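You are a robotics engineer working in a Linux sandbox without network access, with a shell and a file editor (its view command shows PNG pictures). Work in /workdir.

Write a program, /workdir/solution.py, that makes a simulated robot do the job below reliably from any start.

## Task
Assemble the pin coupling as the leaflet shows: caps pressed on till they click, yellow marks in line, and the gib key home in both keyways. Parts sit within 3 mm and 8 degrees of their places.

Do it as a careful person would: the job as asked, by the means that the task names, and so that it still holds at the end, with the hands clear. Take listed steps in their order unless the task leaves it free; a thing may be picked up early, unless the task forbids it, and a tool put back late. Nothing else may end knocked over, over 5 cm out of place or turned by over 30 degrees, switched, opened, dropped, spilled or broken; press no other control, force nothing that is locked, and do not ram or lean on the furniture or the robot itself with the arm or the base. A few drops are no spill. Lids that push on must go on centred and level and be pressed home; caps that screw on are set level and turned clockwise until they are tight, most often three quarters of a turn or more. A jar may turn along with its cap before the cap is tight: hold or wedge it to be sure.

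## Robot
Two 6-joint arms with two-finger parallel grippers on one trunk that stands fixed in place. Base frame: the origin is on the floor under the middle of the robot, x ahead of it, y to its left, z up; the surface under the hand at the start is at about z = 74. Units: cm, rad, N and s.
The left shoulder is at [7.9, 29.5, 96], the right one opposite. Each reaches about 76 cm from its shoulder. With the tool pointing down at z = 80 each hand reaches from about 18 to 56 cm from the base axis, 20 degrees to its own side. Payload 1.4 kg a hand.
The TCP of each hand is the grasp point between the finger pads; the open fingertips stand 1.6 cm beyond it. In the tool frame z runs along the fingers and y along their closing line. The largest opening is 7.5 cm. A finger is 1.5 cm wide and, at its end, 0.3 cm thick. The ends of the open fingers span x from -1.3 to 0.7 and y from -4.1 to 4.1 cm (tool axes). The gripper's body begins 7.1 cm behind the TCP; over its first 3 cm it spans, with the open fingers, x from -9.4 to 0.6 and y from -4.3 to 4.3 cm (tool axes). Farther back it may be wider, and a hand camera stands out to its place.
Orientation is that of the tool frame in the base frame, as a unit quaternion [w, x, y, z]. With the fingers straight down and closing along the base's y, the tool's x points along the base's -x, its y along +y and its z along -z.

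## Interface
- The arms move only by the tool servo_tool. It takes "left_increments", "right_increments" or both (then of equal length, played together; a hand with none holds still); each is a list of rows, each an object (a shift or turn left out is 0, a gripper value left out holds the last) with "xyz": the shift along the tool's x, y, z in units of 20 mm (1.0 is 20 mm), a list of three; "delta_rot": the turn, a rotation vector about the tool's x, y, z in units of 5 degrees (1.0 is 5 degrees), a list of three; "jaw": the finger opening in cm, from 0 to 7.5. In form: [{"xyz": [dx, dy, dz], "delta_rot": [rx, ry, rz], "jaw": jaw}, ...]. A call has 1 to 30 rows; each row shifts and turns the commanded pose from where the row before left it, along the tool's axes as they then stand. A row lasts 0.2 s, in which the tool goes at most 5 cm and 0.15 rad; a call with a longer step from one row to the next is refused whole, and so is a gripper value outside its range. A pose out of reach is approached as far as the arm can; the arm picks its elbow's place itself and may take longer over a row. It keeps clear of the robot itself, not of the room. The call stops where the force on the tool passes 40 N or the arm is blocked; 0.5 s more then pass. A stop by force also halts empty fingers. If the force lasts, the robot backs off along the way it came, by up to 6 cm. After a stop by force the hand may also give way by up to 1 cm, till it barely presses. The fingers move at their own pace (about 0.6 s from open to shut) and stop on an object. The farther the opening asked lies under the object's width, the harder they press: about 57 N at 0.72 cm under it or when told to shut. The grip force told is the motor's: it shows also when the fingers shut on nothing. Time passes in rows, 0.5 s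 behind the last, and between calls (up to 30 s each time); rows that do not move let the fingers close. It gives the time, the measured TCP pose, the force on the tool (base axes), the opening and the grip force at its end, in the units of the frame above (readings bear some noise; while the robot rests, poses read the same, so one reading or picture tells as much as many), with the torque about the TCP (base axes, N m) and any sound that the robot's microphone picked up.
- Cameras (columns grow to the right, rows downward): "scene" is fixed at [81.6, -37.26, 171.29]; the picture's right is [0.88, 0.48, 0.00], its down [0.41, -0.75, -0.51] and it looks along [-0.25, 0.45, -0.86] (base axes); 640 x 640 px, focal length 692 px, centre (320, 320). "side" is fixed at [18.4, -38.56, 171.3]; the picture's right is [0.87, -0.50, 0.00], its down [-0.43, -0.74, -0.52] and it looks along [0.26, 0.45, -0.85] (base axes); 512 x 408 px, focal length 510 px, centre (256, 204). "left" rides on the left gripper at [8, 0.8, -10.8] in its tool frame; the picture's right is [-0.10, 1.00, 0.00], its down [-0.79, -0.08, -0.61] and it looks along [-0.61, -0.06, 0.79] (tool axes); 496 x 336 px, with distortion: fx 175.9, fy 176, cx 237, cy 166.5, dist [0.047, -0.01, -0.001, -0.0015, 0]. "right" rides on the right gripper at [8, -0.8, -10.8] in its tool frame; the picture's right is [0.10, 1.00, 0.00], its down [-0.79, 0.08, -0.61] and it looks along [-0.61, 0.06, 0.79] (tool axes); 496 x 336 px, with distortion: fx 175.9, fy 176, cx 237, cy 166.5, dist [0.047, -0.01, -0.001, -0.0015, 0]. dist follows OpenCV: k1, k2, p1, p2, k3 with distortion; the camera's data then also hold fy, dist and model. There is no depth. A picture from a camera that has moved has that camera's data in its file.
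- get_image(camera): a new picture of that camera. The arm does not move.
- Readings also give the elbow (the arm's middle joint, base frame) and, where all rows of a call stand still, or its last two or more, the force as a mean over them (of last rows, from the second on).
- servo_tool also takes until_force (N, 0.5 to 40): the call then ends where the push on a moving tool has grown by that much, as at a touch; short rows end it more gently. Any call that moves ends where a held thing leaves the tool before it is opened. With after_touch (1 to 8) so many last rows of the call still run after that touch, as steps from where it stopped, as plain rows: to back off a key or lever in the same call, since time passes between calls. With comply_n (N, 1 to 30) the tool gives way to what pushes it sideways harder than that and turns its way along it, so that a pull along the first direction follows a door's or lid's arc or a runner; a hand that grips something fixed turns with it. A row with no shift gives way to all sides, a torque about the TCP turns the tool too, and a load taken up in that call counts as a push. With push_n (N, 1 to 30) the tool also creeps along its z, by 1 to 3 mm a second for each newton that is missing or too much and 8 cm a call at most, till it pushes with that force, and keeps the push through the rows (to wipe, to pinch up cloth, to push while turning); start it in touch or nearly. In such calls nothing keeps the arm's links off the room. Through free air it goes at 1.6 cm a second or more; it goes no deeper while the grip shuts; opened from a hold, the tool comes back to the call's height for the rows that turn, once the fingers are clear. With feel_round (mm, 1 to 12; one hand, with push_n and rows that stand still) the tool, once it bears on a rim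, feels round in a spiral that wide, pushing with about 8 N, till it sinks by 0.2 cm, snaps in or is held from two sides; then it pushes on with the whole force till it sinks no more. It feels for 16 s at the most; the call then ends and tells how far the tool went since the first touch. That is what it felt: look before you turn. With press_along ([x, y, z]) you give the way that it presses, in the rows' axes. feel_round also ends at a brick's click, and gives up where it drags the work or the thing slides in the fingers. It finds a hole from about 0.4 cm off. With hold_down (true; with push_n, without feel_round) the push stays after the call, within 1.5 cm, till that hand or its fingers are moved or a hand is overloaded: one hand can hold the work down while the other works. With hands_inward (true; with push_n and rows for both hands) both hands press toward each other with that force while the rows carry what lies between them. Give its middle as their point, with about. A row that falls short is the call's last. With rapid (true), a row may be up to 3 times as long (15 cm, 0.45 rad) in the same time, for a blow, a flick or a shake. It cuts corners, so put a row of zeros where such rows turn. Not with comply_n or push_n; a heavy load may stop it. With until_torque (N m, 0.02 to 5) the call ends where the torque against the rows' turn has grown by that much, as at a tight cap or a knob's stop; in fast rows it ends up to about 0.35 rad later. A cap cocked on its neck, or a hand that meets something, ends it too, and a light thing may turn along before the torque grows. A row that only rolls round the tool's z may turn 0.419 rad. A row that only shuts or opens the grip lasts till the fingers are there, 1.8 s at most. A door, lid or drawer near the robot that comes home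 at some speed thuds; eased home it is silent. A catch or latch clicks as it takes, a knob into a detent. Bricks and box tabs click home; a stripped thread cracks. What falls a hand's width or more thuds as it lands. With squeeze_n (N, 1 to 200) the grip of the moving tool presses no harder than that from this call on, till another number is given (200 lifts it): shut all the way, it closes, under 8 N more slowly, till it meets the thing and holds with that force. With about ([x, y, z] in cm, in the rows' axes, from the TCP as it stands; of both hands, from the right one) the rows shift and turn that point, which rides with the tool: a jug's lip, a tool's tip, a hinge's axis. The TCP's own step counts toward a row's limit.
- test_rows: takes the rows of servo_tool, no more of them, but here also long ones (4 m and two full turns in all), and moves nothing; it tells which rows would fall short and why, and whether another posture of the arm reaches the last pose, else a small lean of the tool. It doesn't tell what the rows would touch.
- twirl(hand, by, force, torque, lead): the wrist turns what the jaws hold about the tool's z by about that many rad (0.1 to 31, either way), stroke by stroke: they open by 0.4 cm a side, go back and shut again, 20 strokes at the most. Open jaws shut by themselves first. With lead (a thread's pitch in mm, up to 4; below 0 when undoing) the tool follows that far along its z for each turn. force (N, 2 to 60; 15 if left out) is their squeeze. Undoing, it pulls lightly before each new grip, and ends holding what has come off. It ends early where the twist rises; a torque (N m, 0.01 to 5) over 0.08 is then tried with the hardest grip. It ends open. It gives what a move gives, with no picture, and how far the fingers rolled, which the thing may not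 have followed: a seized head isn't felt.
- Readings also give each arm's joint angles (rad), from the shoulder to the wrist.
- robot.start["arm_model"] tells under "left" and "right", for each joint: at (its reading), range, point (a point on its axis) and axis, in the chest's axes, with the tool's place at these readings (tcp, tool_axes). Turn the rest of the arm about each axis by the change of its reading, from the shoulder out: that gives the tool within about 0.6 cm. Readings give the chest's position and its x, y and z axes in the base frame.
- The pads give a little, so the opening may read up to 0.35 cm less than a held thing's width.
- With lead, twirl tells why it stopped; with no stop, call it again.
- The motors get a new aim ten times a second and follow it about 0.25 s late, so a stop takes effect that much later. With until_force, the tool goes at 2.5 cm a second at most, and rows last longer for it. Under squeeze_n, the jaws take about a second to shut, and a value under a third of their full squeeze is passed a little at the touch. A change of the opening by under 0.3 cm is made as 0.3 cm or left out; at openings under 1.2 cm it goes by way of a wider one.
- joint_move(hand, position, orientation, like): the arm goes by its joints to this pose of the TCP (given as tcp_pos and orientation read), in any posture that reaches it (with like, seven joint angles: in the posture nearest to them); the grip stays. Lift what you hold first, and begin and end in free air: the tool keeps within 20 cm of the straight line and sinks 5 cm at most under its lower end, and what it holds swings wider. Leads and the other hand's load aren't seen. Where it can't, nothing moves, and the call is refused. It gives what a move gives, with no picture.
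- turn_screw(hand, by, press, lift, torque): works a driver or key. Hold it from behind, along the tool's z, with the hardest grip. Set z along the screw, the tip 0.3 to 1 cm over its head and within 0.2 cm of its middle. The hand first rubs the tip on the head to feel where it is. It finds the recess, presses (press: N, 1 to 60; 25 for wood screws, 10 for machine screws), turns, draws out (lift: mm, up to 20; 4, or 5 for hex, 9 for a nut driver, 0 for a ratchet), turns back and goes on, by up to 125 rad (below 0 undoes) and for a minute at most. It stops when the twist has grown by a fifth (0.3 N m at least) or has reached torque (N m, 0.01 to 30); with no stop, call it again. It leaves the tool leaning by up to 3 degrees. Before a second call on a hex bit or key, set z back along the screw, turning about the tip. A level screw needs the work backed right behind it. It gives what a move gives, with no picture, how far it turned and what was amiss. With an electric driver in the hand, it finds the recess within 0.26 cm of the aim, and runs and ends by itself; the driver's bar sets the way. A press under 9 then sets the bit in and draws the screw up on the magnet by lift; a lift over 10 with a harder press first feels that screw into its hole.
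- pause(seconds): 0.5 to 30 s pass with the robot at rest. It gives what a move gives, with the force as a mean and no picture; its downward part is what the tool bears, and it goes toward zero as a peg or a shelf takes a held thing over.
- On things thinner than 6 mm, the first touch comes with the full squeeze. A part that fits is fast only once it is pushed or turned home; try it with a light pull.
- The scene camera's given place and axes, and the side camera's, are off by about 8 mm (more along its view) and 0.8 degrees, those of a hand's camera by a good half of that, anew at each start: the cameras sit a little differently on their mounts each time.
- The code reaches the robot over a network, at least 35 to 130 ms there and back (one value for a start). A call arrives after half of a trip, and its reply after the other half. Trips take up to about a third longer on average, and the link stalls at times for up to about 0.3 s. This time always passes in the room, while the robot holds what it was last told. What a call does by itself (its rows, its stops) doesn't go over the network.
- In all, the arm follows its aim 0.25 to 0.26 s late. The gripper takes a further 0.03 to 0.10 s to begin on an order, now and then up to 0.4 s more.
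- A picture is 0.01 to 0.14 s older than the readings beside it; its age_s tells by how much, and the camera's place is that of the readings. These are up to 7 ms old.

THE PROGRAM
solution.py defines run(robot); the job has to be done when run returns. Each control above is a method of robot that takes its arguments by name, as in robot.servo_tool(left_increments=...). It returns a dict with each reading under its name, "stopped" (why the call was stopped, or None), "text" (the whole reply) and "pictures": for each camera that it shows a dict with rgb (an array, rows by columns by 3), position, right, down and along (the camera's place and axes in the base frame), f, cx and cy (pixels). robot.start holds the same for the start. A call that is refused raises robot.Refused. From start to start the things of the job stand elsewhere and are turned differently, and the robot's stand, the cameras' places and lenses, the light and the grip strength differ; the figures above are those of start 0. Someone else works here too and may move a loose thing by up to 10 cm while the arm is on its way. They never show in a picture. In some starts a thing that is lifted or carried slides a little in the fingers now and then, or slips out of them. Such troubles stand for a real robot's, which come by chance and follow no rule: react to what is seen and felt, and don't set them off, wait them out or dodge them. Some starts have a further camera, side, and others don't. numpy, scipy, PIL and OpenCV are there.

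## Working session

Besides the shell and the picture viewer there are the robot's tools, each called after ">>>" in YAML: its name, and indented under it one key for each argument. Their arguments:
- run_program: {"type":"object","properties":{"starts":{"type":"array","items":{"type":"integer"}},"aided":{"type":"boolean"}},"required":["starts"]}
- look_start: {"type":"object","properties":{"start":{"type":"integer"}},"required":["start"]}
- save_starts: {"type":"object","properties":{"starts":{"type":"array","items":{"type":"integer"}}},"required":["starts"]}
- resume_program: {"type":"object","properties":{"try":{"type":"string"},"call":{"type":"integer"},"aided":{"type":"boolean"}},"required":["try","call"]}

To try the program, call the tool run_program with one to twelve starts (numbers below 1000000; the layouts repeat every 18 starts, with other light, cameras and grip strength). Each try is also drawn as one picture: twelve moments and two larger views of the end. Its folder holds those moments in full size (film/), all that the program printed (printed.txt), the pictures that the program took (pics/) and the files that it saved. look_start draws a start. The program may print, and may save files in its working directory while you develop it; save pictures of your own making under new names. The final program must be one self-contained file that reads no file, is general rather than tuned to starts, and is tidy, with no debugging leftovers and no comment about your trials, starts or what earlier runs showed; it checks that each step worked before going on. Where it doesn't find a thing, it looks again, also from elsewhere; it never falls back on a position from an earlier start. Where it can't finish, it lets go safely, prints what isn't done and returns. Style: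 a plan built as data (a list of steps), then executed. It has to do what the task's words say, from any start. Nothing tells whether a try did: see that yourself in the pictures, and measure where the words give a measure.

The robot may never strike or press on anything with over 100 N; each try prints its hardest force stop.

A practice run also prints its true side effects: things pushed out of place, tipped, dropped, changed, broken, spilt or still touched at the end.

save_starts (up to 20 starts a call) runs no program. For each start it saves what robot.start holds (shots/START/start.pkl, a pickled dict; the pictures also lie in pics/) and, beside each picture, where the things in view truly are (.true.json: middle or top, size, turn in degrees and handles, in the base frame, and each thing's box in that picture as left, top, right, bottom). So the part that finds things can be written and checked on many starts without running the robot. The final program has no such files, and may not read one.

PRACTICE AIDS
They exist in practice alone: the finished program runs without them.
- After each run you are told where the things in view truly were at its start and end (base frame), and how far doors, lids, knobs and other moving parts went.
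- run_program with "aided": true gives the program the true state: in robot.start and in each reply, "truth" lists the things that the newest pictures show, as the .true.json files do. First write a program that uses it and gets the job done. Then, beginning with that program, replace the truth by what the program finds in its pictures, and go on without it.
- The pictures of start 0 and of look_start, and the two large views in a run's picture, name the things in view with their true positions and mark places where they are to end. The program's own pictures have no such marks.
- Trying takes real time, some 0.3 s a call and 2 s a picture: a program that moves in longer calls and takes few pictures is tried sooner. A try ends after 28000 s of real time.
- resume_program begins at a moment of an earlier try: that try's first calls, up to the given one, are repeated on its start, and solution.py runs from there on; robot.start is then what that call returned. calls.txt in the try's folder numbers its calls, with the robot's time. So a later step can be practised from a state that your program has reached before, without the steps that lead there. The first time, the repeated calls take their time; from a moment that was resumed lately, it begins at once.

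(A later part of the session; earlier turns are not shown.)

View /workdir/v/a.png

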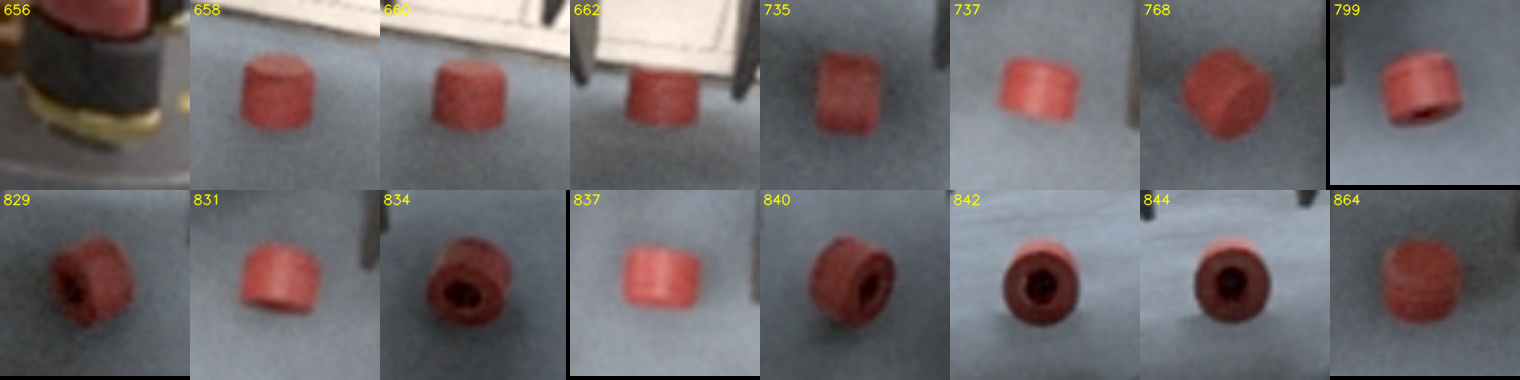

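```bash
cd /workdir && wc -l p/*.py && cat p/00_head.py p/10_geo.py p/30_shape.py p/40_parts.py
```

```text
    18 p/00_head.py
   101 p/10_geo.py
    74 p/20_kin.py
   189 p/30_shape.py
   191 p/40_parts.py
   249 p/50_view.py
   217 p/60_belief.py
   142 p/70_scene.py
   355 p/72_search.py
   127 p/74_room.py
   220 p/76_grips.py
   150 p/80_motion.py
   159 p/84_lookout.py
   314 p/88_work.py
    55 p/90_plan.py
  2561 total
"""Assembles the pin coupling in the leaflet's order.

One Kalman filter holds the poses of all things and cameras and the arms' own errors. It is fed by
fitting the things' outlines to the pictures. Each part is gripped, lined up over its seat by sight,
pushed home and looked at again before the next step. Lengths are in cm, angles in rad.
"""
import math
from dataclasses import dataclass, replace
from functools import cached_property, lru_cache
from itertools import islice, permutations, product, takewhile

import cv2
import numpy as np
from scipy.linalg import block_diag
from scipy.spatial import ConvexHull
from scipy.spatial.distance import cdist
from scipy.spatial.transform import Rotation

rad, deg = math.radians, math.degrees
norm = np.linalg.norm
X, Y, Z = np.eye(3)


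# ---------------------------------------------------------------- poses (4 x 4, cm)

def turn(v):
    return cv2.Rodrigues(np.array(v, float))[0]


def turn_of(R):
    return Rotation.from_matrix(R).as_rotvec()


def pose(p=(0, 0, 0), R=None):
    T = np.eye(4)
    T[:3, 3] = p
    if R is not None:
        T[:3, :3] = R
    return T


def spun(angle):
    return pose(R=turn(angle * Z))


def inv(T):
    return pose(-T[:3, :3].T @ T[:3, 3], T[:3, :3].T)


def carry(T, points):
    return np.asarray(points, float) @ T[:3, :3].T + T[:3, 3]


def twist(d):
    """The small motion with the shift d[:3] and the rotation vector d[3:]."""
    return pose(d[:3], turn(d[3:]))


def twist_of(T):
    return np.r_[T[:3, 3], turn_of(T[:3, :3])]


def shifted(T, by):
    return pose(T[:3, 3] + by, T[:3, :3])


def first(entry):
    return entry[0]


def unit(v):
    return v / np.maximum(norm(v, axis=-1, keepdims=True), 1e-9)


def wrap(a):
    return (a + math.pi) % (2 * math.pi) - math.pi


def adjoint(T):
    """Takes a twist in the frame T to the same twist in T's parent frame."""
    A = np.zeros((6, 6))
    A[:3, :3] = A[3:, 3:] = T[:3, :3]
    A[:3, 3:] = np.cross(T[:3, 3], T[:3, :3].T).T
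    return A


def ramp(x, low, high):
    return np.clip((x - low) / (high - low), 0, 1)


def angle_between(a, b):
    return math.atan2(norm(np.cross(a, b)), a @ b)


def azimuth(v):
    return math.atan2(v[1], v[0])


def spread_of(*sigmas):
    """A covariance of twists, from three deviations in cm and three in degrees."""
    return np.diag(np.r_[sigmas[:3], np.radians(sigmas[3:])] ** 2)


def spread_in(T, spread):
    """The covariance of a twist in the frame T, as one in T's parent frame."""
    return adjoint(T) @ spread @ adjoint(T).T


def level_spread(T, shift, yaw, lean=0.15, rise=0.015):
    """The spread, in the frame T, of a thing that may be shifted and turned on a level ground."""
    return spread_in(pose(R=T[:3, :3].T), spread_of(shift, shift, rise, lean, lean, yaw))


@lru_cache(maxsize=300)
def disc(radius, step):
    """The points of a square grid that lie in a circle."""
    g = np.arange(-int(radius / step), int(radius / step) + 1) * step
    points = np.stack(np.meshgrid(g, g), -1).reshape(-1, 2)
    return points[norm(points, axis=1) <= radius + 1e-9]


# ---------------------------------------------------------------- shapes

class Drum:
    """An upright cylinder, less its holes."""

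    def __init__(self, r, z0, z1, at=(0, 0), holes=()):
        self.r, self.z0, self.z1, self.at, self.holes = r, z0, z1, np.array(at, float), holes
        a = np.linspace(0, 2 * math.pi, 24, endpoint=False)
        ring = self.at + r * np.c_[np.cos(a), np.sin(a)]
        self.corners = np.vstack([np.c_[ring, np.full(len(a), z)] for z in (z0, z1)])

    def span(self, o, d, grow):
        """Where the rays from o along d enter and leave."""
        x, y, (dx, dy, dz) = o[:, 0] - self.at[0], o[:, 1] - self.at[1], d.T + 1e-11
        a, b = dx * dx + dy * dy, x * dx + y * dy
        square = b * b - a * (x * x + y * y - (self.r + grow) ** 2)
        root = np.sqrt(np.maximum(square, 0))
        u, v = (self.z0 - grow - o[:, 2]) / dz, (self.z1 + grow - o[:, 2]) / dz
        near = np.maximum((-b - root) / a, np.minimum(u, v))
        far = np.minimum((-b + root) / a, np.maximum(u, v))
        return near, np.where(square > 0, far, near - 1)

    def distance(self, p):
        side = norm(p[:, :2] - self.at, axis=1) - self.r
        ends = np.maximum(self.z0 - p[:, 2], p[:, 2] - self.z1)
        return np.where((side > 0) & (ends > 0), np.hypot(side, ends), np.maximum(side, ends))


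class Hull:
    """The convex hull of some corners."""

    holes = ()

    def __init__(self, corners):
        self.corners = np.array(corners, float)
        self.planes = np.unique(ConvexHull(self.corners).equations.round(6), axis=0)

    def span(self, o, d, grow):
        rate = self.planes[:, :3] @ d.T + 1e-11
        t = (grow - self.planes[:, 3:] - self.planes[:, :3] @ o.T) / rate
        return np.where(rate < 0, t, -1e9).max(0), np.where(rate > 0, t, 1e9).min(0)

    def distance(self, p):
        return (self.planes[:, :3] @ p.T + self.planes[:, 3:]).max(0)


def block(xs, ys, zs):
    return Hull([(x, y, z) for x in xs for y in ys for z in zs])


def points_along(a, b, step):
    """Points about a step apart on a line, each with the line's direction."""
    length = math.dist(a, b)
    n = max(1, int(length / step))
    return np.concatenate([a, (b - a) / length]) + np.outer((np.arange(n) + 0.5) / n, np.concatenate([b - a, (0, 0, 0)]))


def skin_of(solid, step):
    """Points about a step apart all over a solid, its corners among them."""
    points = [solid.corners]
    for a, b, c in solid.corners[ConvexHull(solid.corners).simplices]:
        n = int(max(norm(b - a), norm(c - a), norm(c - b)) / step) + 1
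        u, v = np.triu_indices(n + 1)
        points.append(a + np.outer(u, b - a) / n + np.outer(n - v, c - a) / n)
    points = np.vstack(points)
    return points[np.unique(np.round(points / step), axis=0, return_index=True)[1]]


class Shape:
    """Solids that hide what is behind them, and the edges that they show in a picture."""

    def __init__(self, *solids, slack=-0.04, contrast=1.0, inner=1.0, fuzz=0.15):
        self.solids, self.slack = list(solids), slack
        self.contrast = contrast     # how well its edges show
        self.inner = inner           # and those of them that lie inside its outline
        self.fuzz = fuzz             # pixels by which its whole outline may look too large or too small
        self.rims, self.walls, self.lines = [], [], []

    def drum(self, r, z0, z1, bevel=(0, 0), at=(0, 0), holes=(), notch=0):
        """Adds a cylinder. bevel gives the chamfers of its two rims, notch the half width of a gap toward +y."""
        self.solids.append(Drum(r, z0, z1, at, holes))
        self.walls.append((r, z0 + bevel[0], z1 - bevel[1], at, notch))
        self.rims += [(r, z1, at, 1, 1, bevel[1], notch), (r, z0, at, 1, -1, bevel[0], notch)]
        return self

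    def mouth(self, r, z, at=(0, 0), up=1, bevel=0.05, notch=0):
        self.rims.append((r, z, at, -1, up, bevel, notch))
        return self

    def path(self, *points):
        self.lines += [(np.array(a, float), np.array(b, float)) for a, b in zip(points, points[1:])]
        return self

    def box(self, xs, ys, zs):
        self.solids.append(block(xs, ys, zs))
        outline = [(xs[i], ys[j]) for i, j in ((0, 0), (1, 0), (1, 1), (0, 1), (0, 0))]
        for z in zs:
            self.path(*[(x, y, z) for x, y in outline])
        for x, y in outline[1:]:
            self.path((x, y, zs[0]), (x, y, zs[1]))
        return self

    @cached_property
    def corners(self):
        return np.vstack([solid.corners for solid in self.solids])

    @cached_property
    def middle(self):
        return (self.corners.min(0) + self.corners.max(0)) / 2

    @cached_property
    def radius(self):
        return norm(self.corners - self.middle, axis=1).max()

    @cached_property
    def skin(self):
        return np.vstack([skin_of(solid, 0.5) for solid in self.solids])

    @cached_property
    def core(self):
        """Points well inside it."""
        low, high = self.corners.min(0), self.corners.max(0)
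        points = np.random.default_rng(0).uniform(low, high, (4000, 3))
        inside = self.distance(points) < -min(0.25, (high - low).min() / 4)
        for hole in [hole for solid in self.solids for hole in solid.holes]:
            inside &= hole.distance(points) > 0.1
        return points[inside][:150]

    def distance(self, p):
        return np.min([solid.distance(p) for solid in self.solids], axis=0)

    def may_hide(self, T, eye, point, radius):
        way, off = eye - point, carry(T, self.middle) - point
        return norm(off - np.clip(off @ way / (way @ way), 0, 1) * way) < self.radius + radius

    def hides(self, points, eye, grow=-0.04):
        """Which of the points the shape hides from the eye."""
        reach, hidden = norm(eye - points, axis=1), np.zeros(len(points), bool)
        way = (eye - points) / reach[:, None]
        for solid in self.solids:
            near, far = solid.span(points, way, grow)
            near, far = np.maximum(near, 0.03), np.minimum(far, reach)
            if solid.holes and (far > near).any():
                spans = [hole.span(points, way, 0.05 + max(grow, 0)) for hole in solid.holes]
                for a, b in spans + spans[::-1]:
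                    near = np.where((a <= near) & (b > near), b, near)
            hidden |= far > near
        return hidden

    @lru_cache(maxsize=500)
    def samples(self, step):
        """Points along the rims, with their radial directions and their rims' data, and points along the lines."""
        rims, lines = [np.zeros((0, 9))], [np.zeros((0, 6))]
        for r, z, at, out, up, bevel, notch in self.rims:
            n = max(10, int(2 * math.pi * r / step))
            a = (np.arange(n) + 0.5) * 2 * math.pi / n
            radial = np.c_[np.cos(a), np.sin(a), np.zeros(n)]
            p = np.r_[at, z] + r * radial
            rims.append(np.c_[p, radial, np.tile((out, up, bevel), (n, 1))][(abs(p[:, 0]) >= notch) | (p[:, 1] < 0)])
        for a, b in self.lines:
            lines.append(points_along(a, b, step))
        return np.vstack(rims), np.vstack(lines)

    def edges(self, eye, step):
        """Points on the edges that the eye sees, their tangents, and their weights: creases count less."""
        rims, lines = self.samples(1.25 ** round(math.log(step, 1.25)))
        p, radial, (out, up, bevel) = rims[:, :3], rims[:, 3:6], rims[:, 6:].T
        flat, side = up * (eye[2] - p[:, 2]), out * ((eye - p) * radial).sum(1)
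        crease, keep = (flat > 0) & (side > 0), (flat > 0) | (side > 0)
        share = np.where(crease, 0.5, (flat > 0) != (flat + side > 0))
        shown = p - (bevel * share * out)[:, None] * radial - np.outer(bevel * (1 - share) * up, Z)
        lines = [lines]
        for r, z0, z1, at, notch in self.walls:
            v = eye[:2] - at
            for sign in (1, -1) if norm(v) > 1.2 * r else ():
                a = azimuth(v) + sign * math.acos(r / norm(v))
                x, y = at[0] + r * math.cos(a), at[1] + r * math.sin(a)
                if abs(x) >= notch or y < 0:
                    lines.append(points_along(np.array([x, y, z0]), np.array([x, y, z1]), step))
        lines = np.vstack(lines)
        seen = ~self.hides(np.vstack([p[keep], lines[:, :3]]), eye)
        tangents = np.vstack([radial[keep][:, [1, 0, 2]] * (-1, 1, 1), lines[:, 3:]])
        weights = np.concatenate([1 - 0.5 * crease[keep], np.ones(len(lines))])
        points, weights = np.vstack([shown[keep], lines[:, :3]])[seen], weights[seen]
        if self.inner < 1:
            weights *= np.where(self.hides(points, 2 * points - eye), self.inner, 1)
        return points, tangents[seen], weights


# ---------------------------------------------------------------- the things of the job
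# Each has z along its axis and its origin under its foot. Marks lie toward +x, keyways toward +y.

TABLE = 74.0
PLATE_TOP, FLANGE_TOP, HUB_TOP = 0.8, 5.2, 3.4
PIN_PLACES = [(3.4 * math.cos(a), 3.4 * math.sin(a)) for a in np.radians([45, 135, 225, 315])]
RACK_PITCH = (-7.2, -2.4, 2.4, 7.2)


def marked(shape, start, z):
    return shape.path((4.8, 0.3, z), (start, 0.3, z), (start, -0.3, z), (4.8, -0.3, z))


def lower_half():
    holes = [Drum(0.53, FLANGE_TOP - 1.6, 9, at) for at in PIN_PLACES] + [Drum(1.03, FLANGE_TOP - 1, 9)]
    shape = Shape(Drum(3, PLATE_TOP, FLANGE_TOP - 1)).box((-6, 6), (-6, 6), (0, PLATE_TOP))
    shape.drum(4.9, FLANGE_TOP - 1.8, FLANGE_TOP, (0, 0.03), holes=holes).mouth(1.0, FLANGE_TOP, bevel=0.06)
    for at in PIN_PLACES:
        shape.mouth(0.5, FLANGE_TOP, at, bevel=0.06)
        shape.solids.append(Drum(0.7, PLATE_TOP, PLATE_TOP + 0.5, 4.8 * np.sign(at)))
    return marked(shape, 3.52, FLANGE_TOP)


def upper_half():
    shape = Shape().drum(4.9, 0, 1.4, (0.05, 0.05), holes=[Drum(1.15, -1, 3, at) for at in PIN_PLACES])
    shape.drum(1.9, 1.4, HUB_TOP, (0, 0.05), holes=[Drum(1.02, 1, 4), block((-0.33, 0.33), (0, 1.36), (1, 4))])
    for at in PIN_PLACES:
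        shape.mouth(1.15, 1.4, at).mouth(1.15, 0, at, up=-1)
    shape.mouth(1.02, HUB_TOP, notch=0.36)
    shape.path((0.34, 1.02, HUB_TOP), (0.34, 1.36, HUB_TOP), (-0.34, 1.36, HUB_TOP), (-0.34, 1.02, HUB_TOP))
    return marked(shape, 3.0, 1.4)


def shaft():
    shape = Shape().drum(1.0, 0, 6.2, (0.08, 0.08), holes=[block((-0.33, 0.33), (0.68, 2), (-1, 7))], notch=0.33)
    return with_keyway(shape)


def with_keyway(shape):
    return shape.path((0.33, 0.94, 0), (0.33, 0.94, 6.2), (0.33, 0.68, 6.2),
                      (-0.33, 0.68, 6.2), (-0.33, 0.94, 6.2), (-0.33, 0.94, 0))


def gib_key():
    shape = Shape(block((-0.3, 0.3), (-0.3, 0.3), (0, 2.6)), block((-0.3, 0.3), (-0.3, 1.1), (2.5, 3.9)),
                  contrast=0.85, inner=0.25)
    profile = [(-0.3, 0), (0.3, 0), (0.3, 2.5), (1.1, 2.5), (1.1, 3.9), (-0.3, 3.9), (-0.3, 0)]
    for x in (-0.3, 0.3):
        shape.path(*[(x, y, z) for y, z in profile])
    for y, z in profile[1:]:
        shape.path((-0.3, y, z), (0.3, y, z))
    return shape


def pin():
    shape = Shape(contrast=0.78).drum(0.5, 0, 1.35, (0.12, 0)).drum(0.8, 1.35, 1.8, (0.03, 0.04))
    return shape.drum(0.5, 1.8, 3.8, (0, 0.04)).drum(0.3, 3.8, 4.5, (0, 0.04))


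def centring_piece():
    return Shape().drum(1.0, 0, 0.6, (0.1, 0)).drum(1.6, 0.6, 1.6, (0.05, 0.05)).drum(1.0, 1.6, 2.2, (0, 0.1))


def ring(height, bore, bevel, fuzz):
    shape = Shape(fuzz=fuzz).drum(1.1, 0, height, (bevel, bevel), holes=[Drum(bore, -1, 3)])
    return shape.mouth(bore, height).mouth(bore, 0, up=-1)


def cap():
    return Shape().drum(0.79, 0, 1.1, (0.05, 0.1)).mouth(0.33, 0, up=-1)


def rack(length, width, height, holes=(), pegs=()):
    shape = Shape().box((-length / 2, length / 2), (-width / 2, width / 2), (0, height))
    for x, r in holes:
        shape.mouth(r, height, (x, 0), bevel=0)
    shape.solids += [Drum(0.78, height, 2.0, (x, 0)) for x in pegs]
    return shape


def leaflet():
    panel = [(0, -21.2, 0), (0, 21.2, 0), (15.5, 21.2, 26.1), (15.5, -21.2, 26.1)]
    return Shape(Hull(panel + [(19.3, -21.2, 0), (19.3, 21.2, 0)])).path(*panel, panel[0])


@dataclass(eq=False)
class Hold:
    """A way to have a part between the pads."""
    width: float
    pinch: tuple             # the point between the pads
    rise: float              # how high that is over the fingertips
    headings: tuple = (0,)   # of the fingers, in degrees, when the part stands
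    lying: bool = True       # it also serves when the part doesn't
    cost: float = 0.0


@dataclass(eq=False)
class Kind:
    name: str
    shape: Shape
    colour: str
    count: int = 1
    rests: tuple = (0,)      # the tilts, in degrees, at which it can rest on a table
    keyed: bool = False      # its turn about its own axis matters
    two_way: bool = False    # either end may be up
    mark: tuple = None       # where its yellow mark is
    sockets: tuple = ()      # x, z, depth, and by how many degrees each thing that can stand there leans
    holds: tuple = ()
    squeeze: float = 200
    mass: float = 0.0
    wobble: float = 0.3      # by how many degrees it can lean in its seat
    also: tuple = ()         # other colours that show on it

    @property
    def shows(self):
        return self.colour, *self.also


BASE = Kind("lower half", lower_half(), "grey", keyed=True, mark=(4.2, 0, FLANGE_TOP), also=("dark",))
LEAFLET = Kind("leaflet", leaflet(), "grey", keyed=True, also=("dark", "red", "tan", "yellow"))
PIN_RACK = Kind("pin rack", rack(19.0, 4.6, 2.0, [(x, 0.54) for x in RACK_PITCH]), "tan", keyed=True,
                sockets=tuple((x, 0.6, 1.4, {"pin": 0, "gib key": 18}) for x in RACK_PITCH))
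WASHER_RACK = Kind("washer rack", rack(18.8, 4.4, 1.17, pegs=RACK_PITCH), "tan", keyed=True,
                   sockets=tuple((x, 2.0, 0.5, {"washer": 0}) for x in RACK_PITCH))
KEY_RACK = Kind("key rack", rack(19.0, 5.0, 2.0, [(-6.4, 1.04), (0, 1.04), (6.4, 0.46)]), "tan", keyed=True,
                sockets=((6.4, 0.6, 1.4, {"gib key": 0}),))
CENTRING = Kind("centring piece", centring_piece(), "tan", rests=(0, 43, 90), two_way=True,
                holds=(Hold(3.2, (0, 0, 1.33), 0.38), Hold(2.0, (0, 0, 1.98), 0.25, cost=3.0)))
PIN = Kind("pin", pin(), "grey", 4, rests=(0, 98.5, 78), wobble=1.2,
           holds=(Hold(1.0, (0, 0, 2.8), 0.65), Hold(1.0, (0, 0, 3.35), 0.5, cost=1.5)))
WASHER = Kind("washer", ring(0.4, 0.53, 0.04, 0.15), "yellow", 4, two_way=True, also=("tan",),
              holds=(Hold(2.2, (0, 0, 0.2), 0.45), Hold(2.2, (0, 0, 0.3), 0.16, cost=2.0)))
BUFFER = Kind("buffer", ring(1.6, 0.51, 0.14, 0.5), "dark", 4, rests=(0, 90), two_way=True,
              holds=(Hold(2.2, (0, 0, 0.9), 0.55),), squeeze=40)
CAP = Kind("cap", cap(), "red", 4, rests=(0, 90, 180), holds=(Hold(1.6, (0, 0, 0.65), 0.42),), squeeze=35)
UPPER = Kind("upper half", upper_half(), "grey", keyed=True, mark=(3.9, 0, 1.4), mass=0.6, also=("dark", "tan", "yellow"),
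             holds=(Hold(3.8, (0, 0, 2.4), 0.65, tuple(range(0, 360, 15))),))
SHAFT = Kind("shaft", shaft(), "grey", rests=(0, 90), keyed=True, two_way=True, mass=0.15,
             holds=(Hold(2.0, (0, 0, 4.6), 0.7, tuple(a for a in range(0, 360, 15) if 20 < a % 180 < 160)),))
KEY = Kind("gib key", gib_key(), "dark", rests=(90, -90), keyed=True,
           holds=(Hold(0.6, (0, 0.95, 3.3), 0.5, (90, 270), False), Hold(0.6, (0, 0.4, 3.3), 0.55, (90, 270), False),
                  Hold(1.4, (0, 0.4, 3.2), 0.4, (), cost=0.5)))
KEYWAY, PLAIN_SHAFT = with_keyway(Shape(*SHAFT.shape.solids)), Shape().drum(1.0, 0, 6.2, (0.08, 0.08))
RACKS = (PIN_RACK, WASHER_RACK, KEY_RACK)
FIXTURES = (BASE, *RACKS)
PARTS = (UPPER, SHAFT, CENTRING, PIN, BUFFER, CAP, WASHER, KEY)


# ---------------------------------------------------------------- the gripper, in the tool frame

PAD_NEAR, PAD_FAR, PAD_END, PAD_FLARE = 0.65, -0.45, 1.6, 0.92
FINGER = ((PAD_END, -0.03, 0.28), (-1.11, 0.1, 0.77), (-4.9, 0.28, 2.35), (-7.1, 0.28, 2.35))  # z, inner y, outer y
HAND_BODY = (block((-9.4, 0.6), (-4.3, 4.3), (-10.8, -6.6)), block((-8.2, -0.6), (-3.8, 3.8), (-21, -10.8)))
HAND_CAMERA = (block((-1, 8), (-1.4, 1.4), (-12.6, -11.2)),
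               Hull([(x, y, z) for y in (-2.4, 2.4) for x, z in ((8.4, -10.2), (10, -12), (8.4, -13.4), (6.8, -11.6))]))


def pad_far_edge(z):
    return PAD_FAR - PAD_FLARE * (PAD_END - z)


def finger_solids(sign, width):
    def section(z, inner, outer):
        return [(x, sign * (width / 2 + y), z) for x in (PAD_NEAR, pad_far_edge(z)) for y in (inner, outer)]
    return [Hull(section(*a) + section(*b)) for a, b in zip(FINGER, FINGER[1:])]


@lru_cache(maxsize=200)
def gripper(width):
    """Fingers and body at an opening, with the finger edges that the hand's own camera sees."""
    shape = Shape(*finger_solids(1, width), *finger_solids(-1, width), *HAND_BODY, slack=0.05)
    for sign in (1, -1):
        shape.path(*[(PAD_NEAR, sign * (width / 2 + y), z) for z, y in [(PAD_END, 0.05)] + [(f[0], f[2]) for f in FINGER[:3]]])
        shape.path(*[(pad_far_edge(z), sign * (width / 2 + y), z) for z, y, _ in FINGER[:2]])
    return shape


@lru_cache(maxsize=1)
def hand_skin():
    """Points on the shut hand: each with the side that it moves to on opening and the room that it needs."""
    rows = []
    for sign in (1, -1):
        for solid, step in zip(finger_solids(sign, 0), (0.3, 0.6, 0.9)):
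            p = skin_of(solid, step)
            rows.append(np.c_[p, np.full(len(p), sign), 0.12 + 0.06 * (PAD_END - p[:, 2])])
    for solid, step in zip(HAND_BODY + HAND_CAMERA, (1.0, 2.0, 0.8, 0.8)):
        p = skin_of(solid, step)
        rows.append(np.c_[p, np.zeros(len(p)), np.full(len(p), 0.7)])
    return np.vstack(rows)
```

```bash
cd /workdir && cat p/50_view.py p/60_belief.py
```

```text
# ---------------------------------------------------------------- pictures

EDGE_NOISE = 0.35   # pixels
ONE = 4000          # in a packed image


def packed(image):
    """An image in fixed point, to save memory."""
    return np.rint(np.clip(image, -8, 8) * np.float32(ONE)).astype(np.int16)


@dataclass
class Outline:
    points: np.ndarray    # in the shape's frame
    uv: np.ndarray
    normals: np.ndarray
    weights: np.ndarray
    share: float          # how much of it is in view

    def thinned(self, most):
        some = np.linspace(0, len(self.uv) - 1, min(most, len(self.uv))).astype(int)
        return Outline(self.points[some], self.uv[some], self.normals[some], self.weights[some], self.share)


@dataclass
class Fit:
    T: np.ndarray
    seen: np.ndarray      # the pose in the camera's frame that suits the picture best; it may be off along the line of sight
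    H: np.ndarray         # what the picture tells of a twist from the expected pose: H twist = g
    g: np.ndarray
    rate: float           # how well the edges agree
    surprise: float       # the squared distance from the expected pose, in deviations
    loose: bool           # whether it had to be sought over more than a few pixels


class View:
    """One picture and the frame of its camera."""

    def __init__(self, picture, frame):
        self.rgb, self.frame = picture["rgb"], frame
        self.size = np.array(self.rgb.shape[1::-1])
        self.f = np.array([picture["f"], picture.get("fy", picture["f"])])
        self.c = np.array([picture["cx"], picture["cy"]]) - 0.5
        self.dist = np.array(picture.get("dist", np.zeros(5)), float)
        self.table_colour, self.fields, self.robot, self.seen = None, {}, [], {}

    @property
    def eye(self):
        return self.frame.T[:3, 3]

    def robot_shapes(self):
        return [(shape, self.frame.T @ at) for shape, at in self.robot]

    def depth(self, points):
        return (points - self.eye) @ self.frame.T[:3, 2]

    def pixels(self, points):
        """Where points of the base frame show; those behind or far beside the camera go outside the picture."""
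        q = (points - self.eye) @ self.frame.T[:3, :3]
        depth = np.maximum(np.maximum(q[..., 2], 1e-6), np.hypot(q[..., 0], q[..., 1]) / 2.2)
        x, y = q[..., 0] / depth, q[..., 1] / depth
        r2 = x * x + y * y
        k1, k2, p1, p2, k3 = self.dist
        g = 1 + r2 * (k1 + r2 * (k2 + r2 * k3))
        return np.stack([x * g + 2 * p1 * x * y + p2 * (r2 + 2 * x * x),
                         y * g + 2 * p2 * x * y + p1 * (r2 + 2 * y * y)], -1) * self.f + self.c

    def on_plane(self, uv, z):
        K = np.array([[self.f[0], 0, self.c[0]], [0, self.f[1], self.c[1]], [0, 0, 1]])
        flat = cv2.undistortPoints(np.array(uv, float).reshape(-1, 1, 2), K, self.dist).reshape(-1, 2)
        rays = np.c_[flat, np.ones(len(flat))] @ self.frame.T[:3, :3].T
        return self.eye + rays * ((z - self.eye[2]) / np.minimum(rays[:, 2], -1e-3))[:, None]

    def scale(self, point):
        """Pixels to a centimetre at that point."""
        return self.f[0] / max(self.depth(point), 0.7 * norm(point - self.eye), 1.0)

    def shows(self, uv, margin=2):
        u, v = uv[..., 0], uv[..., 1]
        return (u >= margin) & (v >= margin) & (u < self.size[0] - margin - 1) & (v < self.size[1] - margin - 1)

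    @staticmethod
    def read(image, uv, how=cv2.INTER_LINEAR, border=cv2.BORDER_REPLICATE):
        """The values of a packed image between its pixels."""
        grid = np.asarray(uv, np.float32).reshape(-1, uv.shape[-2], 2)
        return cv2.remap(image, grid, None, how, borderMode=border).reshape(*uv.shape[:-1], *image.shape[2:]) / np.float32(ONE)

    def paint(self, placed, grow=0):
        """The mask of some shapes at their poses, grown by some pixels."""
        mask = np.zeros(self.rgb.shape[:2], np.uint8)
        for shape, T in placed:
            for solid in shape.solids:
                corners = carry(T, solid.corners)
                if (self.depth(corners) > 0.3).sum() > 2:
                    uv = np.round(self.pixels(corners[self.depth(corners) > 0.3]) * 8).astype(np.int32)
                    cv2.fillConvexPoly(mask, cv2.convexHull(uv), 1, shift=3)
        return cv2.dilate(mask, cv2.getStructuringElement(cv2.MORPH_ELLIPSE, (2 * grow + 1,) * 2)) > 0

    def balance(self, covered, known):
        """Takes the table's colour as the measure of all others; known is what it was in the last picture."""
        uv = np.mgrid[4:self.size[0]:8, 4:self.size[1]:8].reshape(2, -1).T
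        p = self.on_plane(uv, TABLE)
        uv = uv[(abs(p[:, 0] - 52) < 22) & (abs(p[:, 1]) < 52) & ~covered[uv[:, 1], uv[:, 0]]]
        self.table_colour = self.rgb.mean((0, 1)) if known is None else known
        if len(uv) > 40:
            colours = cv2.blur(self.rgb.astype(np.float32), (5, 5))[uv[:, 1], uv[:, 0]] + 1
            blue = colours[:, 2] / colours[:, 0]
            found = np.median(colours[blue > 0.93 * np.percentile(blue, 85)], axis=0)
            if known is None or found[2] / found[0] > 0.93 * known[2] / known[0]:
                self.table_colour = found

    def balanced(self):
        """The picture in shares of the table's colour."""
        return self.rgb / self.table_colour.astype(np.float32)

    @cached_property
    def tones(self):
        """Brightness and two hue channels, in which shadows on the table hardly show."""
        r, g, b = np.moveaxis(self.balanced(), -1, 0)
        return packed(np.dstack([(r + g + b) / 3, 0.8 * (2 * r - g - b), 0.8 * (g - b)]))

    @cached_property
    def colours(self):
        """For each colour's name, how surely each pixel has it; "any" is all that is not the table.
        "warmth" tells how much less blue than the table it is."""
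        r, g, b = np.moveaxis(np.log(cv2.GaussianBlur(self.balanced(), (0, 0), 0.8) + 0.073), -1, 0)
        shade, hue = 0.07 - (r + g + b) / 3, (g - b) / np.maximum(r - b, 0.3)
        glare = (self.rgb[..., 0] > 250) * ramp(self.rgb[..., 0].astype(np.float32) - self.rgb[..., 2], 20, 40)
        vivid = np.maximum(ramp(r - b, 0.42, 0.62), glare)
        red = vivid * ramp(r - g - 0.6 * (r - b), 0.0, 0.12)
        dark = (1 - vivid) * ramp(shade, 0.55, 0.85)
        other = np.maximum(ramp(2 * r - g - b, 0.09, 0.19), ramp(shade, 0.9, 1.2))
        maps = {"warmth": 2 * r - g - b, "any": other, "red": red, "tan": vivid - red, "dark": dark * other,
                "yellow": vivid * ramp(hue, 0.61, 0.645), "grey": other * (1 - vivid) * ramp(shade, 1.2, 0.9)}
        return {name: packed(image) for name, image in maps.items()}

    def field(self, blur):
        """Edge strength (0 to 1) times the cosine and sine of twice the edge normal's angle."""
        if blur not in self.fields:
            if blur:
                self.fields[blur] = packed(cv2.GaussianBlur(self.field(0) / np.float32(ONE), (0, 0), blur) * math.sqrt(1 + 0.5 * blur ** 2))
            else:
                soft = cv2.GaussianBlur(self.tones / np.float32(ONE), (0, 0), 0.7)
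                gx, gy = (cv2.Sobel(soft, -1, i, 1 - i) / (8 * soft[..., :1] + 2.2) for i in (1, 0))
                a, b = (gx * gx - gy * gy).sum(2), 2 * (gx * gy).sum(2)
                power = (gx * gx + gy * gy).sum(2)
                self.fields[0] = packed(np.dstack([a, b]) / (power + 0.017 ** 2 + 3 * np.median(power))[..., None])
        return self.fields[blur]

    def sees(self, points, blockers):
        seen = self.shows(self.pixels(points))
        for shape, T in blockers if seen.any() else ():
            back = inv(T)
            seen[seen] = ~shape.hides(carry(back, points[seen]), carry(back, self.eye), shape.slack)
        return seen

    def before(self, shape, T, placed):
        """Those of the placed shapes that may stand in the way of a shape at T."""
        middle = carry(T, shape.middle)
        return [(other, where) for other, where in placed if other.may_hide(where, self.eye, middle, shape.radius + 0.5)]

    def shown(self, fit):
        return self.frame.T @ fit.seen

    def outline(self, shape, T, blockers, spacing=1.5, shown=None):
        """The edges in view of a shape at T, in the pixels that they have at the pose shown."""
        step = max(spacing / self.scale(T[:3, 3]), 0.06)
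        points, tangents, weights = shape.edges(carry(inv(T), self.eye), step)
        seen = self.sees(carry(T, points), blockers)
        uv, ahead = self.pixels(carry(T if shown is None else shown, [points[seen], points[seen] + 0.01 * tangents[seen]]))
        return Outline(points[seen], uv, unit(ahead - uv)[:, ::-1] * (-1, 1), weights[seen], seen.sum() / max(len(seen), 1))

    def support(self, line, uv=None, blur=0):
        """How well the picture's edges follow an outline at each of its points: about 1 at best, 0 by chance."""
        field = self.read(self.field(blur), line.uv if uv is None else uv, border=cv2.BORDER_CONSTANT)
        x, y = line.normals.T.astype(np.float32)
        return field[..., 0] * (x * x - y * y) + field[..., 1] * (2 * x * y)

    def agreement(self, line, uv=None, blur=0):
        return self.support(line, uv, blur) @ line.weights / max(line.weights.sum(), 1.0)

    def nearest_edges(self, line, reach):
        """The distance along each normal to the likeliest edge, and that edge's contrast."""
        s = np.arange(-reach - 1, reach + 1.01, 0.25)
        across = line.uv[:, None] + s[None, :, None] * line.normals[:, None]
        beside = (line.normals[:, ::-1] * (1, -1))[:, None]
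        profile = self.read(self.tones, np.stack([across + k * beside for k in (-0.8, 0, 0.8)]), cv2.INTER_CUBIC).mean(0)
        g, s = norm(profile[:, 4:] - profile[:, :-4], axis=2), s[2:-2]
        peak = (g[:, 1:-1] >= g[:, :-2]) & (g[:, 1:-1] >= g[:, 2:])
        merit = peak * g[:, 1:-1] ** 0.4 * np.exp(-0.5 * (s[1:-1] / reach) ** 2)
        i, k = merit.argmax(1) + 1, np.arange(len(g))
        a, b, c = g[k, i - 1], g[k, i], g[k, i + 1]
        return s[i] + np.clip(0.125 * (a - c) / np.minimum(a - 2 * b + c, -1e-8), -0.25, 0.25), b * (merit.max(1) > 0)

    def flow(self, T, points):
        """How the pixels of points in the frame T move with a twist of that frame: points by 2 by 6."""
        uv = self.pixels(carry(T, points + 0.01 * np.eye(4, 3)[:, None]))
        shift = np.moveaxis(uv[:3] - uv[3], 0, -1) / 0.01
        return np.concatenate([shift, np.cross(points[:, None], shift)], -1)

    def pull(self, T, line, reach):
        """The normal equations, in a twist of T, that draw an outline onto the picture's edges."""
        off, contrast = self.nearest_edges(line, reach)
        J = np.einsum("nk,nkj->nj", line.normals, self.flow(T, line.points))
        w = line.weights * np.minimum(contrast / 0.09, 1) ** 2 / (1 + (off / (0.4 * reach)) ** 2)
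        w *= 2 / math.sqrt(len(w)) / EDGE_NOISE ** 2
        return J.T @ (J * w[:, None]), J.T @ (w * off)

    def sweep(self, T, line, spread):
        """The best place for an outline among those that spread allows, and its agreement there."""
        line, centre = line.thinned(70), line.points.mean(0)
        flow = self.flow(T, np.vstack([centre, line.points]))
        doubt = flow[0] @ spread @ flow[0].T + 0.2 * np.eye(2)
        reach = math.sqrt(np.linalg.eigvalsh(doubt)[1])
        blur = 1.0 if reach < 4 else 2.0
        offsets = disc(min(round(3.5 * reach), 40), blur)
        far = (offsets @ np.linalg.inv(doubt) * offsets).sum(1)
        twists, far = offsets[far < 12.5] @ np.linalg.solve(doubt, flow[0] @ spread), far[far < 12.5]
        moves = twists.astype(np.float32) @ flow[1:].reshape(-1, 6).T.astype(np.float32)
        scores = self.agreement(line, line.uv.astype(np.float32) + moves.reshape(len(far), -1, 2), blur) - 0.01 * far
        return T @ twist(twists[scores.argmax()]), scores.max()

    def fit(self, shape, T, spread, blockers):
        """Fits a shape that is expected at T, with spread as the covariance in its frame."""
        line = self.outline(shape, T, blockers, 2.5)
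        if len(line.uv) < 8:
            return None
        ray = line.points.mean(0) - carry(inv(T), self.eye)
        ray = np.r_[ray, 0, 0, 0] * shape.fuzz / max(norm(line.uv.std(0)), 1.0)
        blind = np.outer(ray, ray)
        expected, spread = spread, spread + blind + spread_of(*[0.01] * 3, *[0.1] * 3)
        now, prior = self.sweep(T, line, spread)[0], np.linalg.inv(spread)
        flow = self.flow(T, line.points)
        loose = np.einsum("nki,ij,nkj->n", flow, spread, flow).max() > 2.5 ** 2
        best = twist_of(inv(T) @ now)
        for reach in (4, 3, 2.5, 1.8, 1.2, 1.2, 0) if loose else (2, 1.4, 1.2, 0):
            now, truly = T @ twist(best), T @ twist(expected @ prior @ best)
            line = self.outline(shape, truly, blockers, shown=now)
            if len(line.uv) < 8:
                return None
            if reach:
                H, g = self.pull(now, line, reach)
                g = g + H @ best
                best = np.linalg.solve(H + prior, g)
        soften = np.linalg.inv(np.eye(6) + H @ blind)
        return Fit(truly, inv(self.frame.T) @ now, soften @ H, soften @ g,
                   self.agreement(line) / shape.contrast, best @ prior @ best, loose)


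# ---------------------------------------------------------------- what is known, and how well

class Belief:
    """The joint covariance of the errors of all frames."""

    def __init__(self):
        self.P, self.members, self.stamp = np.zeros((0, 0)), [], 0

    def add(self, member, spread):
        member.at = len(self.P) + np.arange(len(spread))
        self.P = block_diag(self.P, spread)
        self.members.append(member)

    def drop(self, member):
        self.members.remove(member)
        self.P = np.delete(np.delete(self.P, member.at, 0), member.at, 1)
        for other in self.members:
            if other.at[0] > member.at[0]:
                other.at = other.at - len(member.at)

    def loosen(self, at, spread, keep=1.0):
        self.P[at] *= np.reshape(keep, (-1, 1))
        self.P[:, at] *= keep
        self.P[np.ix_(at, at)] += spread

    def recast(self, at, A):
        """These errors are A times all the errors from now on."""
        self.P[at] = A @ self.P
        self.P[:, at] = self.P @ A.T

    def absorb(self, A, H, g):
        """Learns that H A errors = g, where H is the information."""
        PA = self.P @ A.T
        gain = PA @ np.linalg.inv(np.eye(len(H)) + H @ A @ PA)
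        self.P -= gain @ H @ PA.T
        self.P = (self.P + self.P.T) / 2
        errors = gain @ g
        for member in self.members:
            member.correct(errors[member.at])
        self.stamp += 1


class Frame:
    """A pose in a parent frame, or in the base frame if there is none."""

    def __init__(self, belief, local, spread, parent=None):
        self.belief, self.local, self.parent, self.stamp = belief, local, parent, None
        belief.add(self, spread)

    @property
    def T(self):
        if self.stamp != self.belief.stamp:
            self.world, self.stamp = self.locate(), self.belief.stamp
        return self.world

    def locate(self):
        return self.parent.T @ self.local if self.parent else self.local

    def correct(self, errors):
        self.local = self.local @ twist(errors)

    def rates(self):
        """The twist in the base frame that each error gives this frame."""
        J = self.parent.rates() if self.parent else np.zeros((6, len(self.belief.P)))
        J[:, self.at] += adjoint(self.T)
        return J

    def rates_from(self, other):
        """The same in its own frame, as seen from another."""
        return adjoint(inv(self.T)) @ (self.rates() - (other.rates() if other else 0))

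    def doubt(self, other=None):
        A = self.rates_from(other)
        return A @ self.belief.P @ A.T

    def attach(self, parent):
        """From now on it moves with that parent."""
        self.belief.recast(self.at, self.rates_from(parent))
        self.local, self.parent = inv(parent.T) @ self.T if parent else self.T, parent

    def copy(self):
        """A frame that stays where this one is now."""
        twin = Frame(self.belief, self.T, np.zeros((6, 6)))
        self.belief.recast(twin.at, self.rates_from(None))
        return twin

    def loosen(self, spread):
        self.belief.loosen(self.at, spread)

    def rebase(self, V):
        """The pose V in this frame is the frame from now on."""
        self.belief.recast(self.at, adjoint(inv(V)) @ np.eye(len(self.belief.P))[self.at])
        self.local = self.local @ V
        self.belief.stamp += 1

    def reset(self, local, spread, parent=None):
        """Forgets what was known of it."""
        self.belief.loosen(self.at, spread, 0.0)
        self.local, self.parent = local, parent
        self.belief.stamp += 1


class Thing(Frame):
    def __init__(self, belief, kind, local, spread, parent=None):
        super().__init__(belief, local, spread, parent)
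        self.kind, self.state, self.merit = kind, "loose" if kind.holds else "fixed", 0.0
        self.turn_known = kind is not SHAFT
        self.depth = 0.0     # how far it has to be lifted to come free

    @property
    def middle(self):
        return carry(self.T, self.kind.shape.middle)


DRIFT = np.radians([0.1, 0.12, 0.15, 0.25, 0.25, 0.25])     # how far each joint strays from the model with posture
JITTER = np.radians([0.11, 0.06, 0.06, 0.09, 0.08, 0.08])   # and from one move to the next
PLAY = np.radians([0.11, 0, 0, 0, 0, 0])                    # how far its link trails its reading
LAG = np.radians([0.03, 0.2, 0.07, 0.21, 0.2, 0.2])         # and its reading its command


class Hand(Frame):
    """The true tool frame of one arm. Its errors: 6 joint offsets, 4 sags and 6 passing joint errors."""

    def __init__(self, belief, name, reply):
        super().__init__(belief, None, np.diag(np.r_[np.radians([2] * 6 + [1.2] * 4), DRIFT] ** 2))
        self.name, self.side = name, SIDES[name]
        self.errors, self.play, self.lag, self.finger_looks = np.zeros(16), np.zeros(6), np.zeros(6), 0
        self.held, self.hold = None, None
        self.read(reply)
        self.idle = self.force     # what the force reads while nothing pushes on the hand
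        self.camera = Frame(belief, mount_of(self.side), spread_of(0.3, 0.3, 0.7, 0.45, 0.45, 0.45), self)

    def read(self, reply):
        w, x, y, z = reply[self.name + "_orientation"]
        tool = pose(reply[self.name + "_tcp_pos"], Rotation.from_quat([x, y, z, w]).as_matrix())
        self.q, self.width = angles_of(self.side, tool), reply[self.name + "_grip_width"]
        self.force, self.squeeze = np.array(reply[self.name + "_ft_force"]), reply[self.name + "_finger_force"]
        self.shares = self.shares_at(self.q)
        self.belief.stamp += 1

    def shares_at(self, q):
        """How each of the arm's errors adds to each joint's angle."""
        tool, places, axes = chain(self.side, q)
        rates = sag_rates(places, axes, tool, self.held.kind.mass if self.held else 0.0)
        return np.c_[np.eye(6), np.eye(6)[:, 1:5] * rates, np.eye(6)]

    @property
    def true_q(self):
        return self.q + self.shares @ self.errors - self.play

    def locate(self):
        tool, self.places, self.axes = chain(self.side, self.true_q)
        return tool

    def correct(self, errors):
        self.errors = self.errors + errors

    def rates(self):
        self.locate()
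        J = np.zeros((6, len(self.belief.P)))
        J[:, self.at] = np.r_[np.cross(self.places, self.axes).T, self.axes.T] @ self.shares
        return J

    def stir(self, travel, strain=1.0):
        """After a move in which the joints went that far, the passing errors are known less well."""
        keep = 0.97 * math.exp(-norm(travel) / 0.6)
        self.errors[10:] *= keep
        self.belief.loosen(self.at[10:], np.diag((1 - keep ** 2) * DRIFT ** 2 + (strain * JITTER) ** 2), keep)
        self.belief.stamp += 1

    def reading_for(self, q):
        """What the joints read, but for their play, when they truly stand at q."""
        return q - self.shares_at(q - self.shares @ self.errors) @ self.errors

    def leeway_at(self, q):
        """How far from their limits the joints read when they truly stand at q."""
        return leeway(q - self.shares @ self.errors)

    @property
    def shape(self):
        return gripper(round(self.width, 2))

    def grips(self, hold):
        return 0.7 * hold.width - 0.2 < self.width < hold.width + 0.3

    def balls(self, q=None):
        """The balls round the arm at true joint angles, and round where its readings then put it."""
        q = self.true_q if q is None else q
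        return np.array([arm_balls(self.side, q), arm_balls(self.side, q - self.shares @ self.errors)])

    def allow_slip(self, shift, angle, along_sight=0.0):
        """The held part may have slid and turned between the pads, and more so where the hand's camera can't tell."""
        pads = inv(self.held.local) @ pose(carry(self.held.local, self.hold.pinch))
        sight = np.r_[along_sight * unit(carry(inv(self.held.local), self.camera.local[:3, 3]) - self.hold.pinch), 0, 0, 0]
        self.held.loosen(spread_in(pads, spread_of(shift, 0.1 * shift, shift, 0.1 * angle, angle, 0.1 * angle)) + np.outer(sight, sight))


def arm_balls(side, q):
    """Balls that take in an arm: x, y, z and radius."""
    tool, places, axes = chain(side, q)
    links = [(places[1], places[2], 4.5), (places[2], places[3], 5.5), (places[3], places[4], 5.0),
             (places[4], carry(tool, (-4.4, 0, -7)), 5.5)]
    balls = [np.r_[a + (b - a) * s, r] for a, b, r in links for s in np.linspace(0, 1, int(norm(b - a) / 4) + 2)]
    hand = [(-1.5, 0, -2, 3.8), (-4.4, 4, -6.5, 4.5), (-4.4, -4, -6.5, 4.5), (3.5, 0, -12, 1.8), (8.4, 0, -11.8, 2.5)]
    balls.append(np.r_[places[4] + WRIST_MOTOR * axes[4], 3.5])
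    return np.array(balls + [np.r_[carry(tool, b[:3]), b[3]] for b in hand])


def arm_shape(side, q):
    """An arm's links, the motor on its wrist and its camera, roughly, in the base frame."""
    tool, places, axes = chain(side, q)
    star = np.vstack([np.eye(3), -np.eye(3), unit(block((-1, 1), (-1, 1), (-1, 1)).corners)])
    links = [(a, b, 5.0) for a, b in zip(places[1:4], places[2:5])] + [(places[4], places[4] + WRIST_MOTOR * axes[4], 4.5)]
    return Shape(*[Hull(np.vstack([a + r * star, b + r * star])) for a, b, r in links],
                 *[Hull(carry(tool, solid.corners)) for solid in HAND_CAMERA])
```

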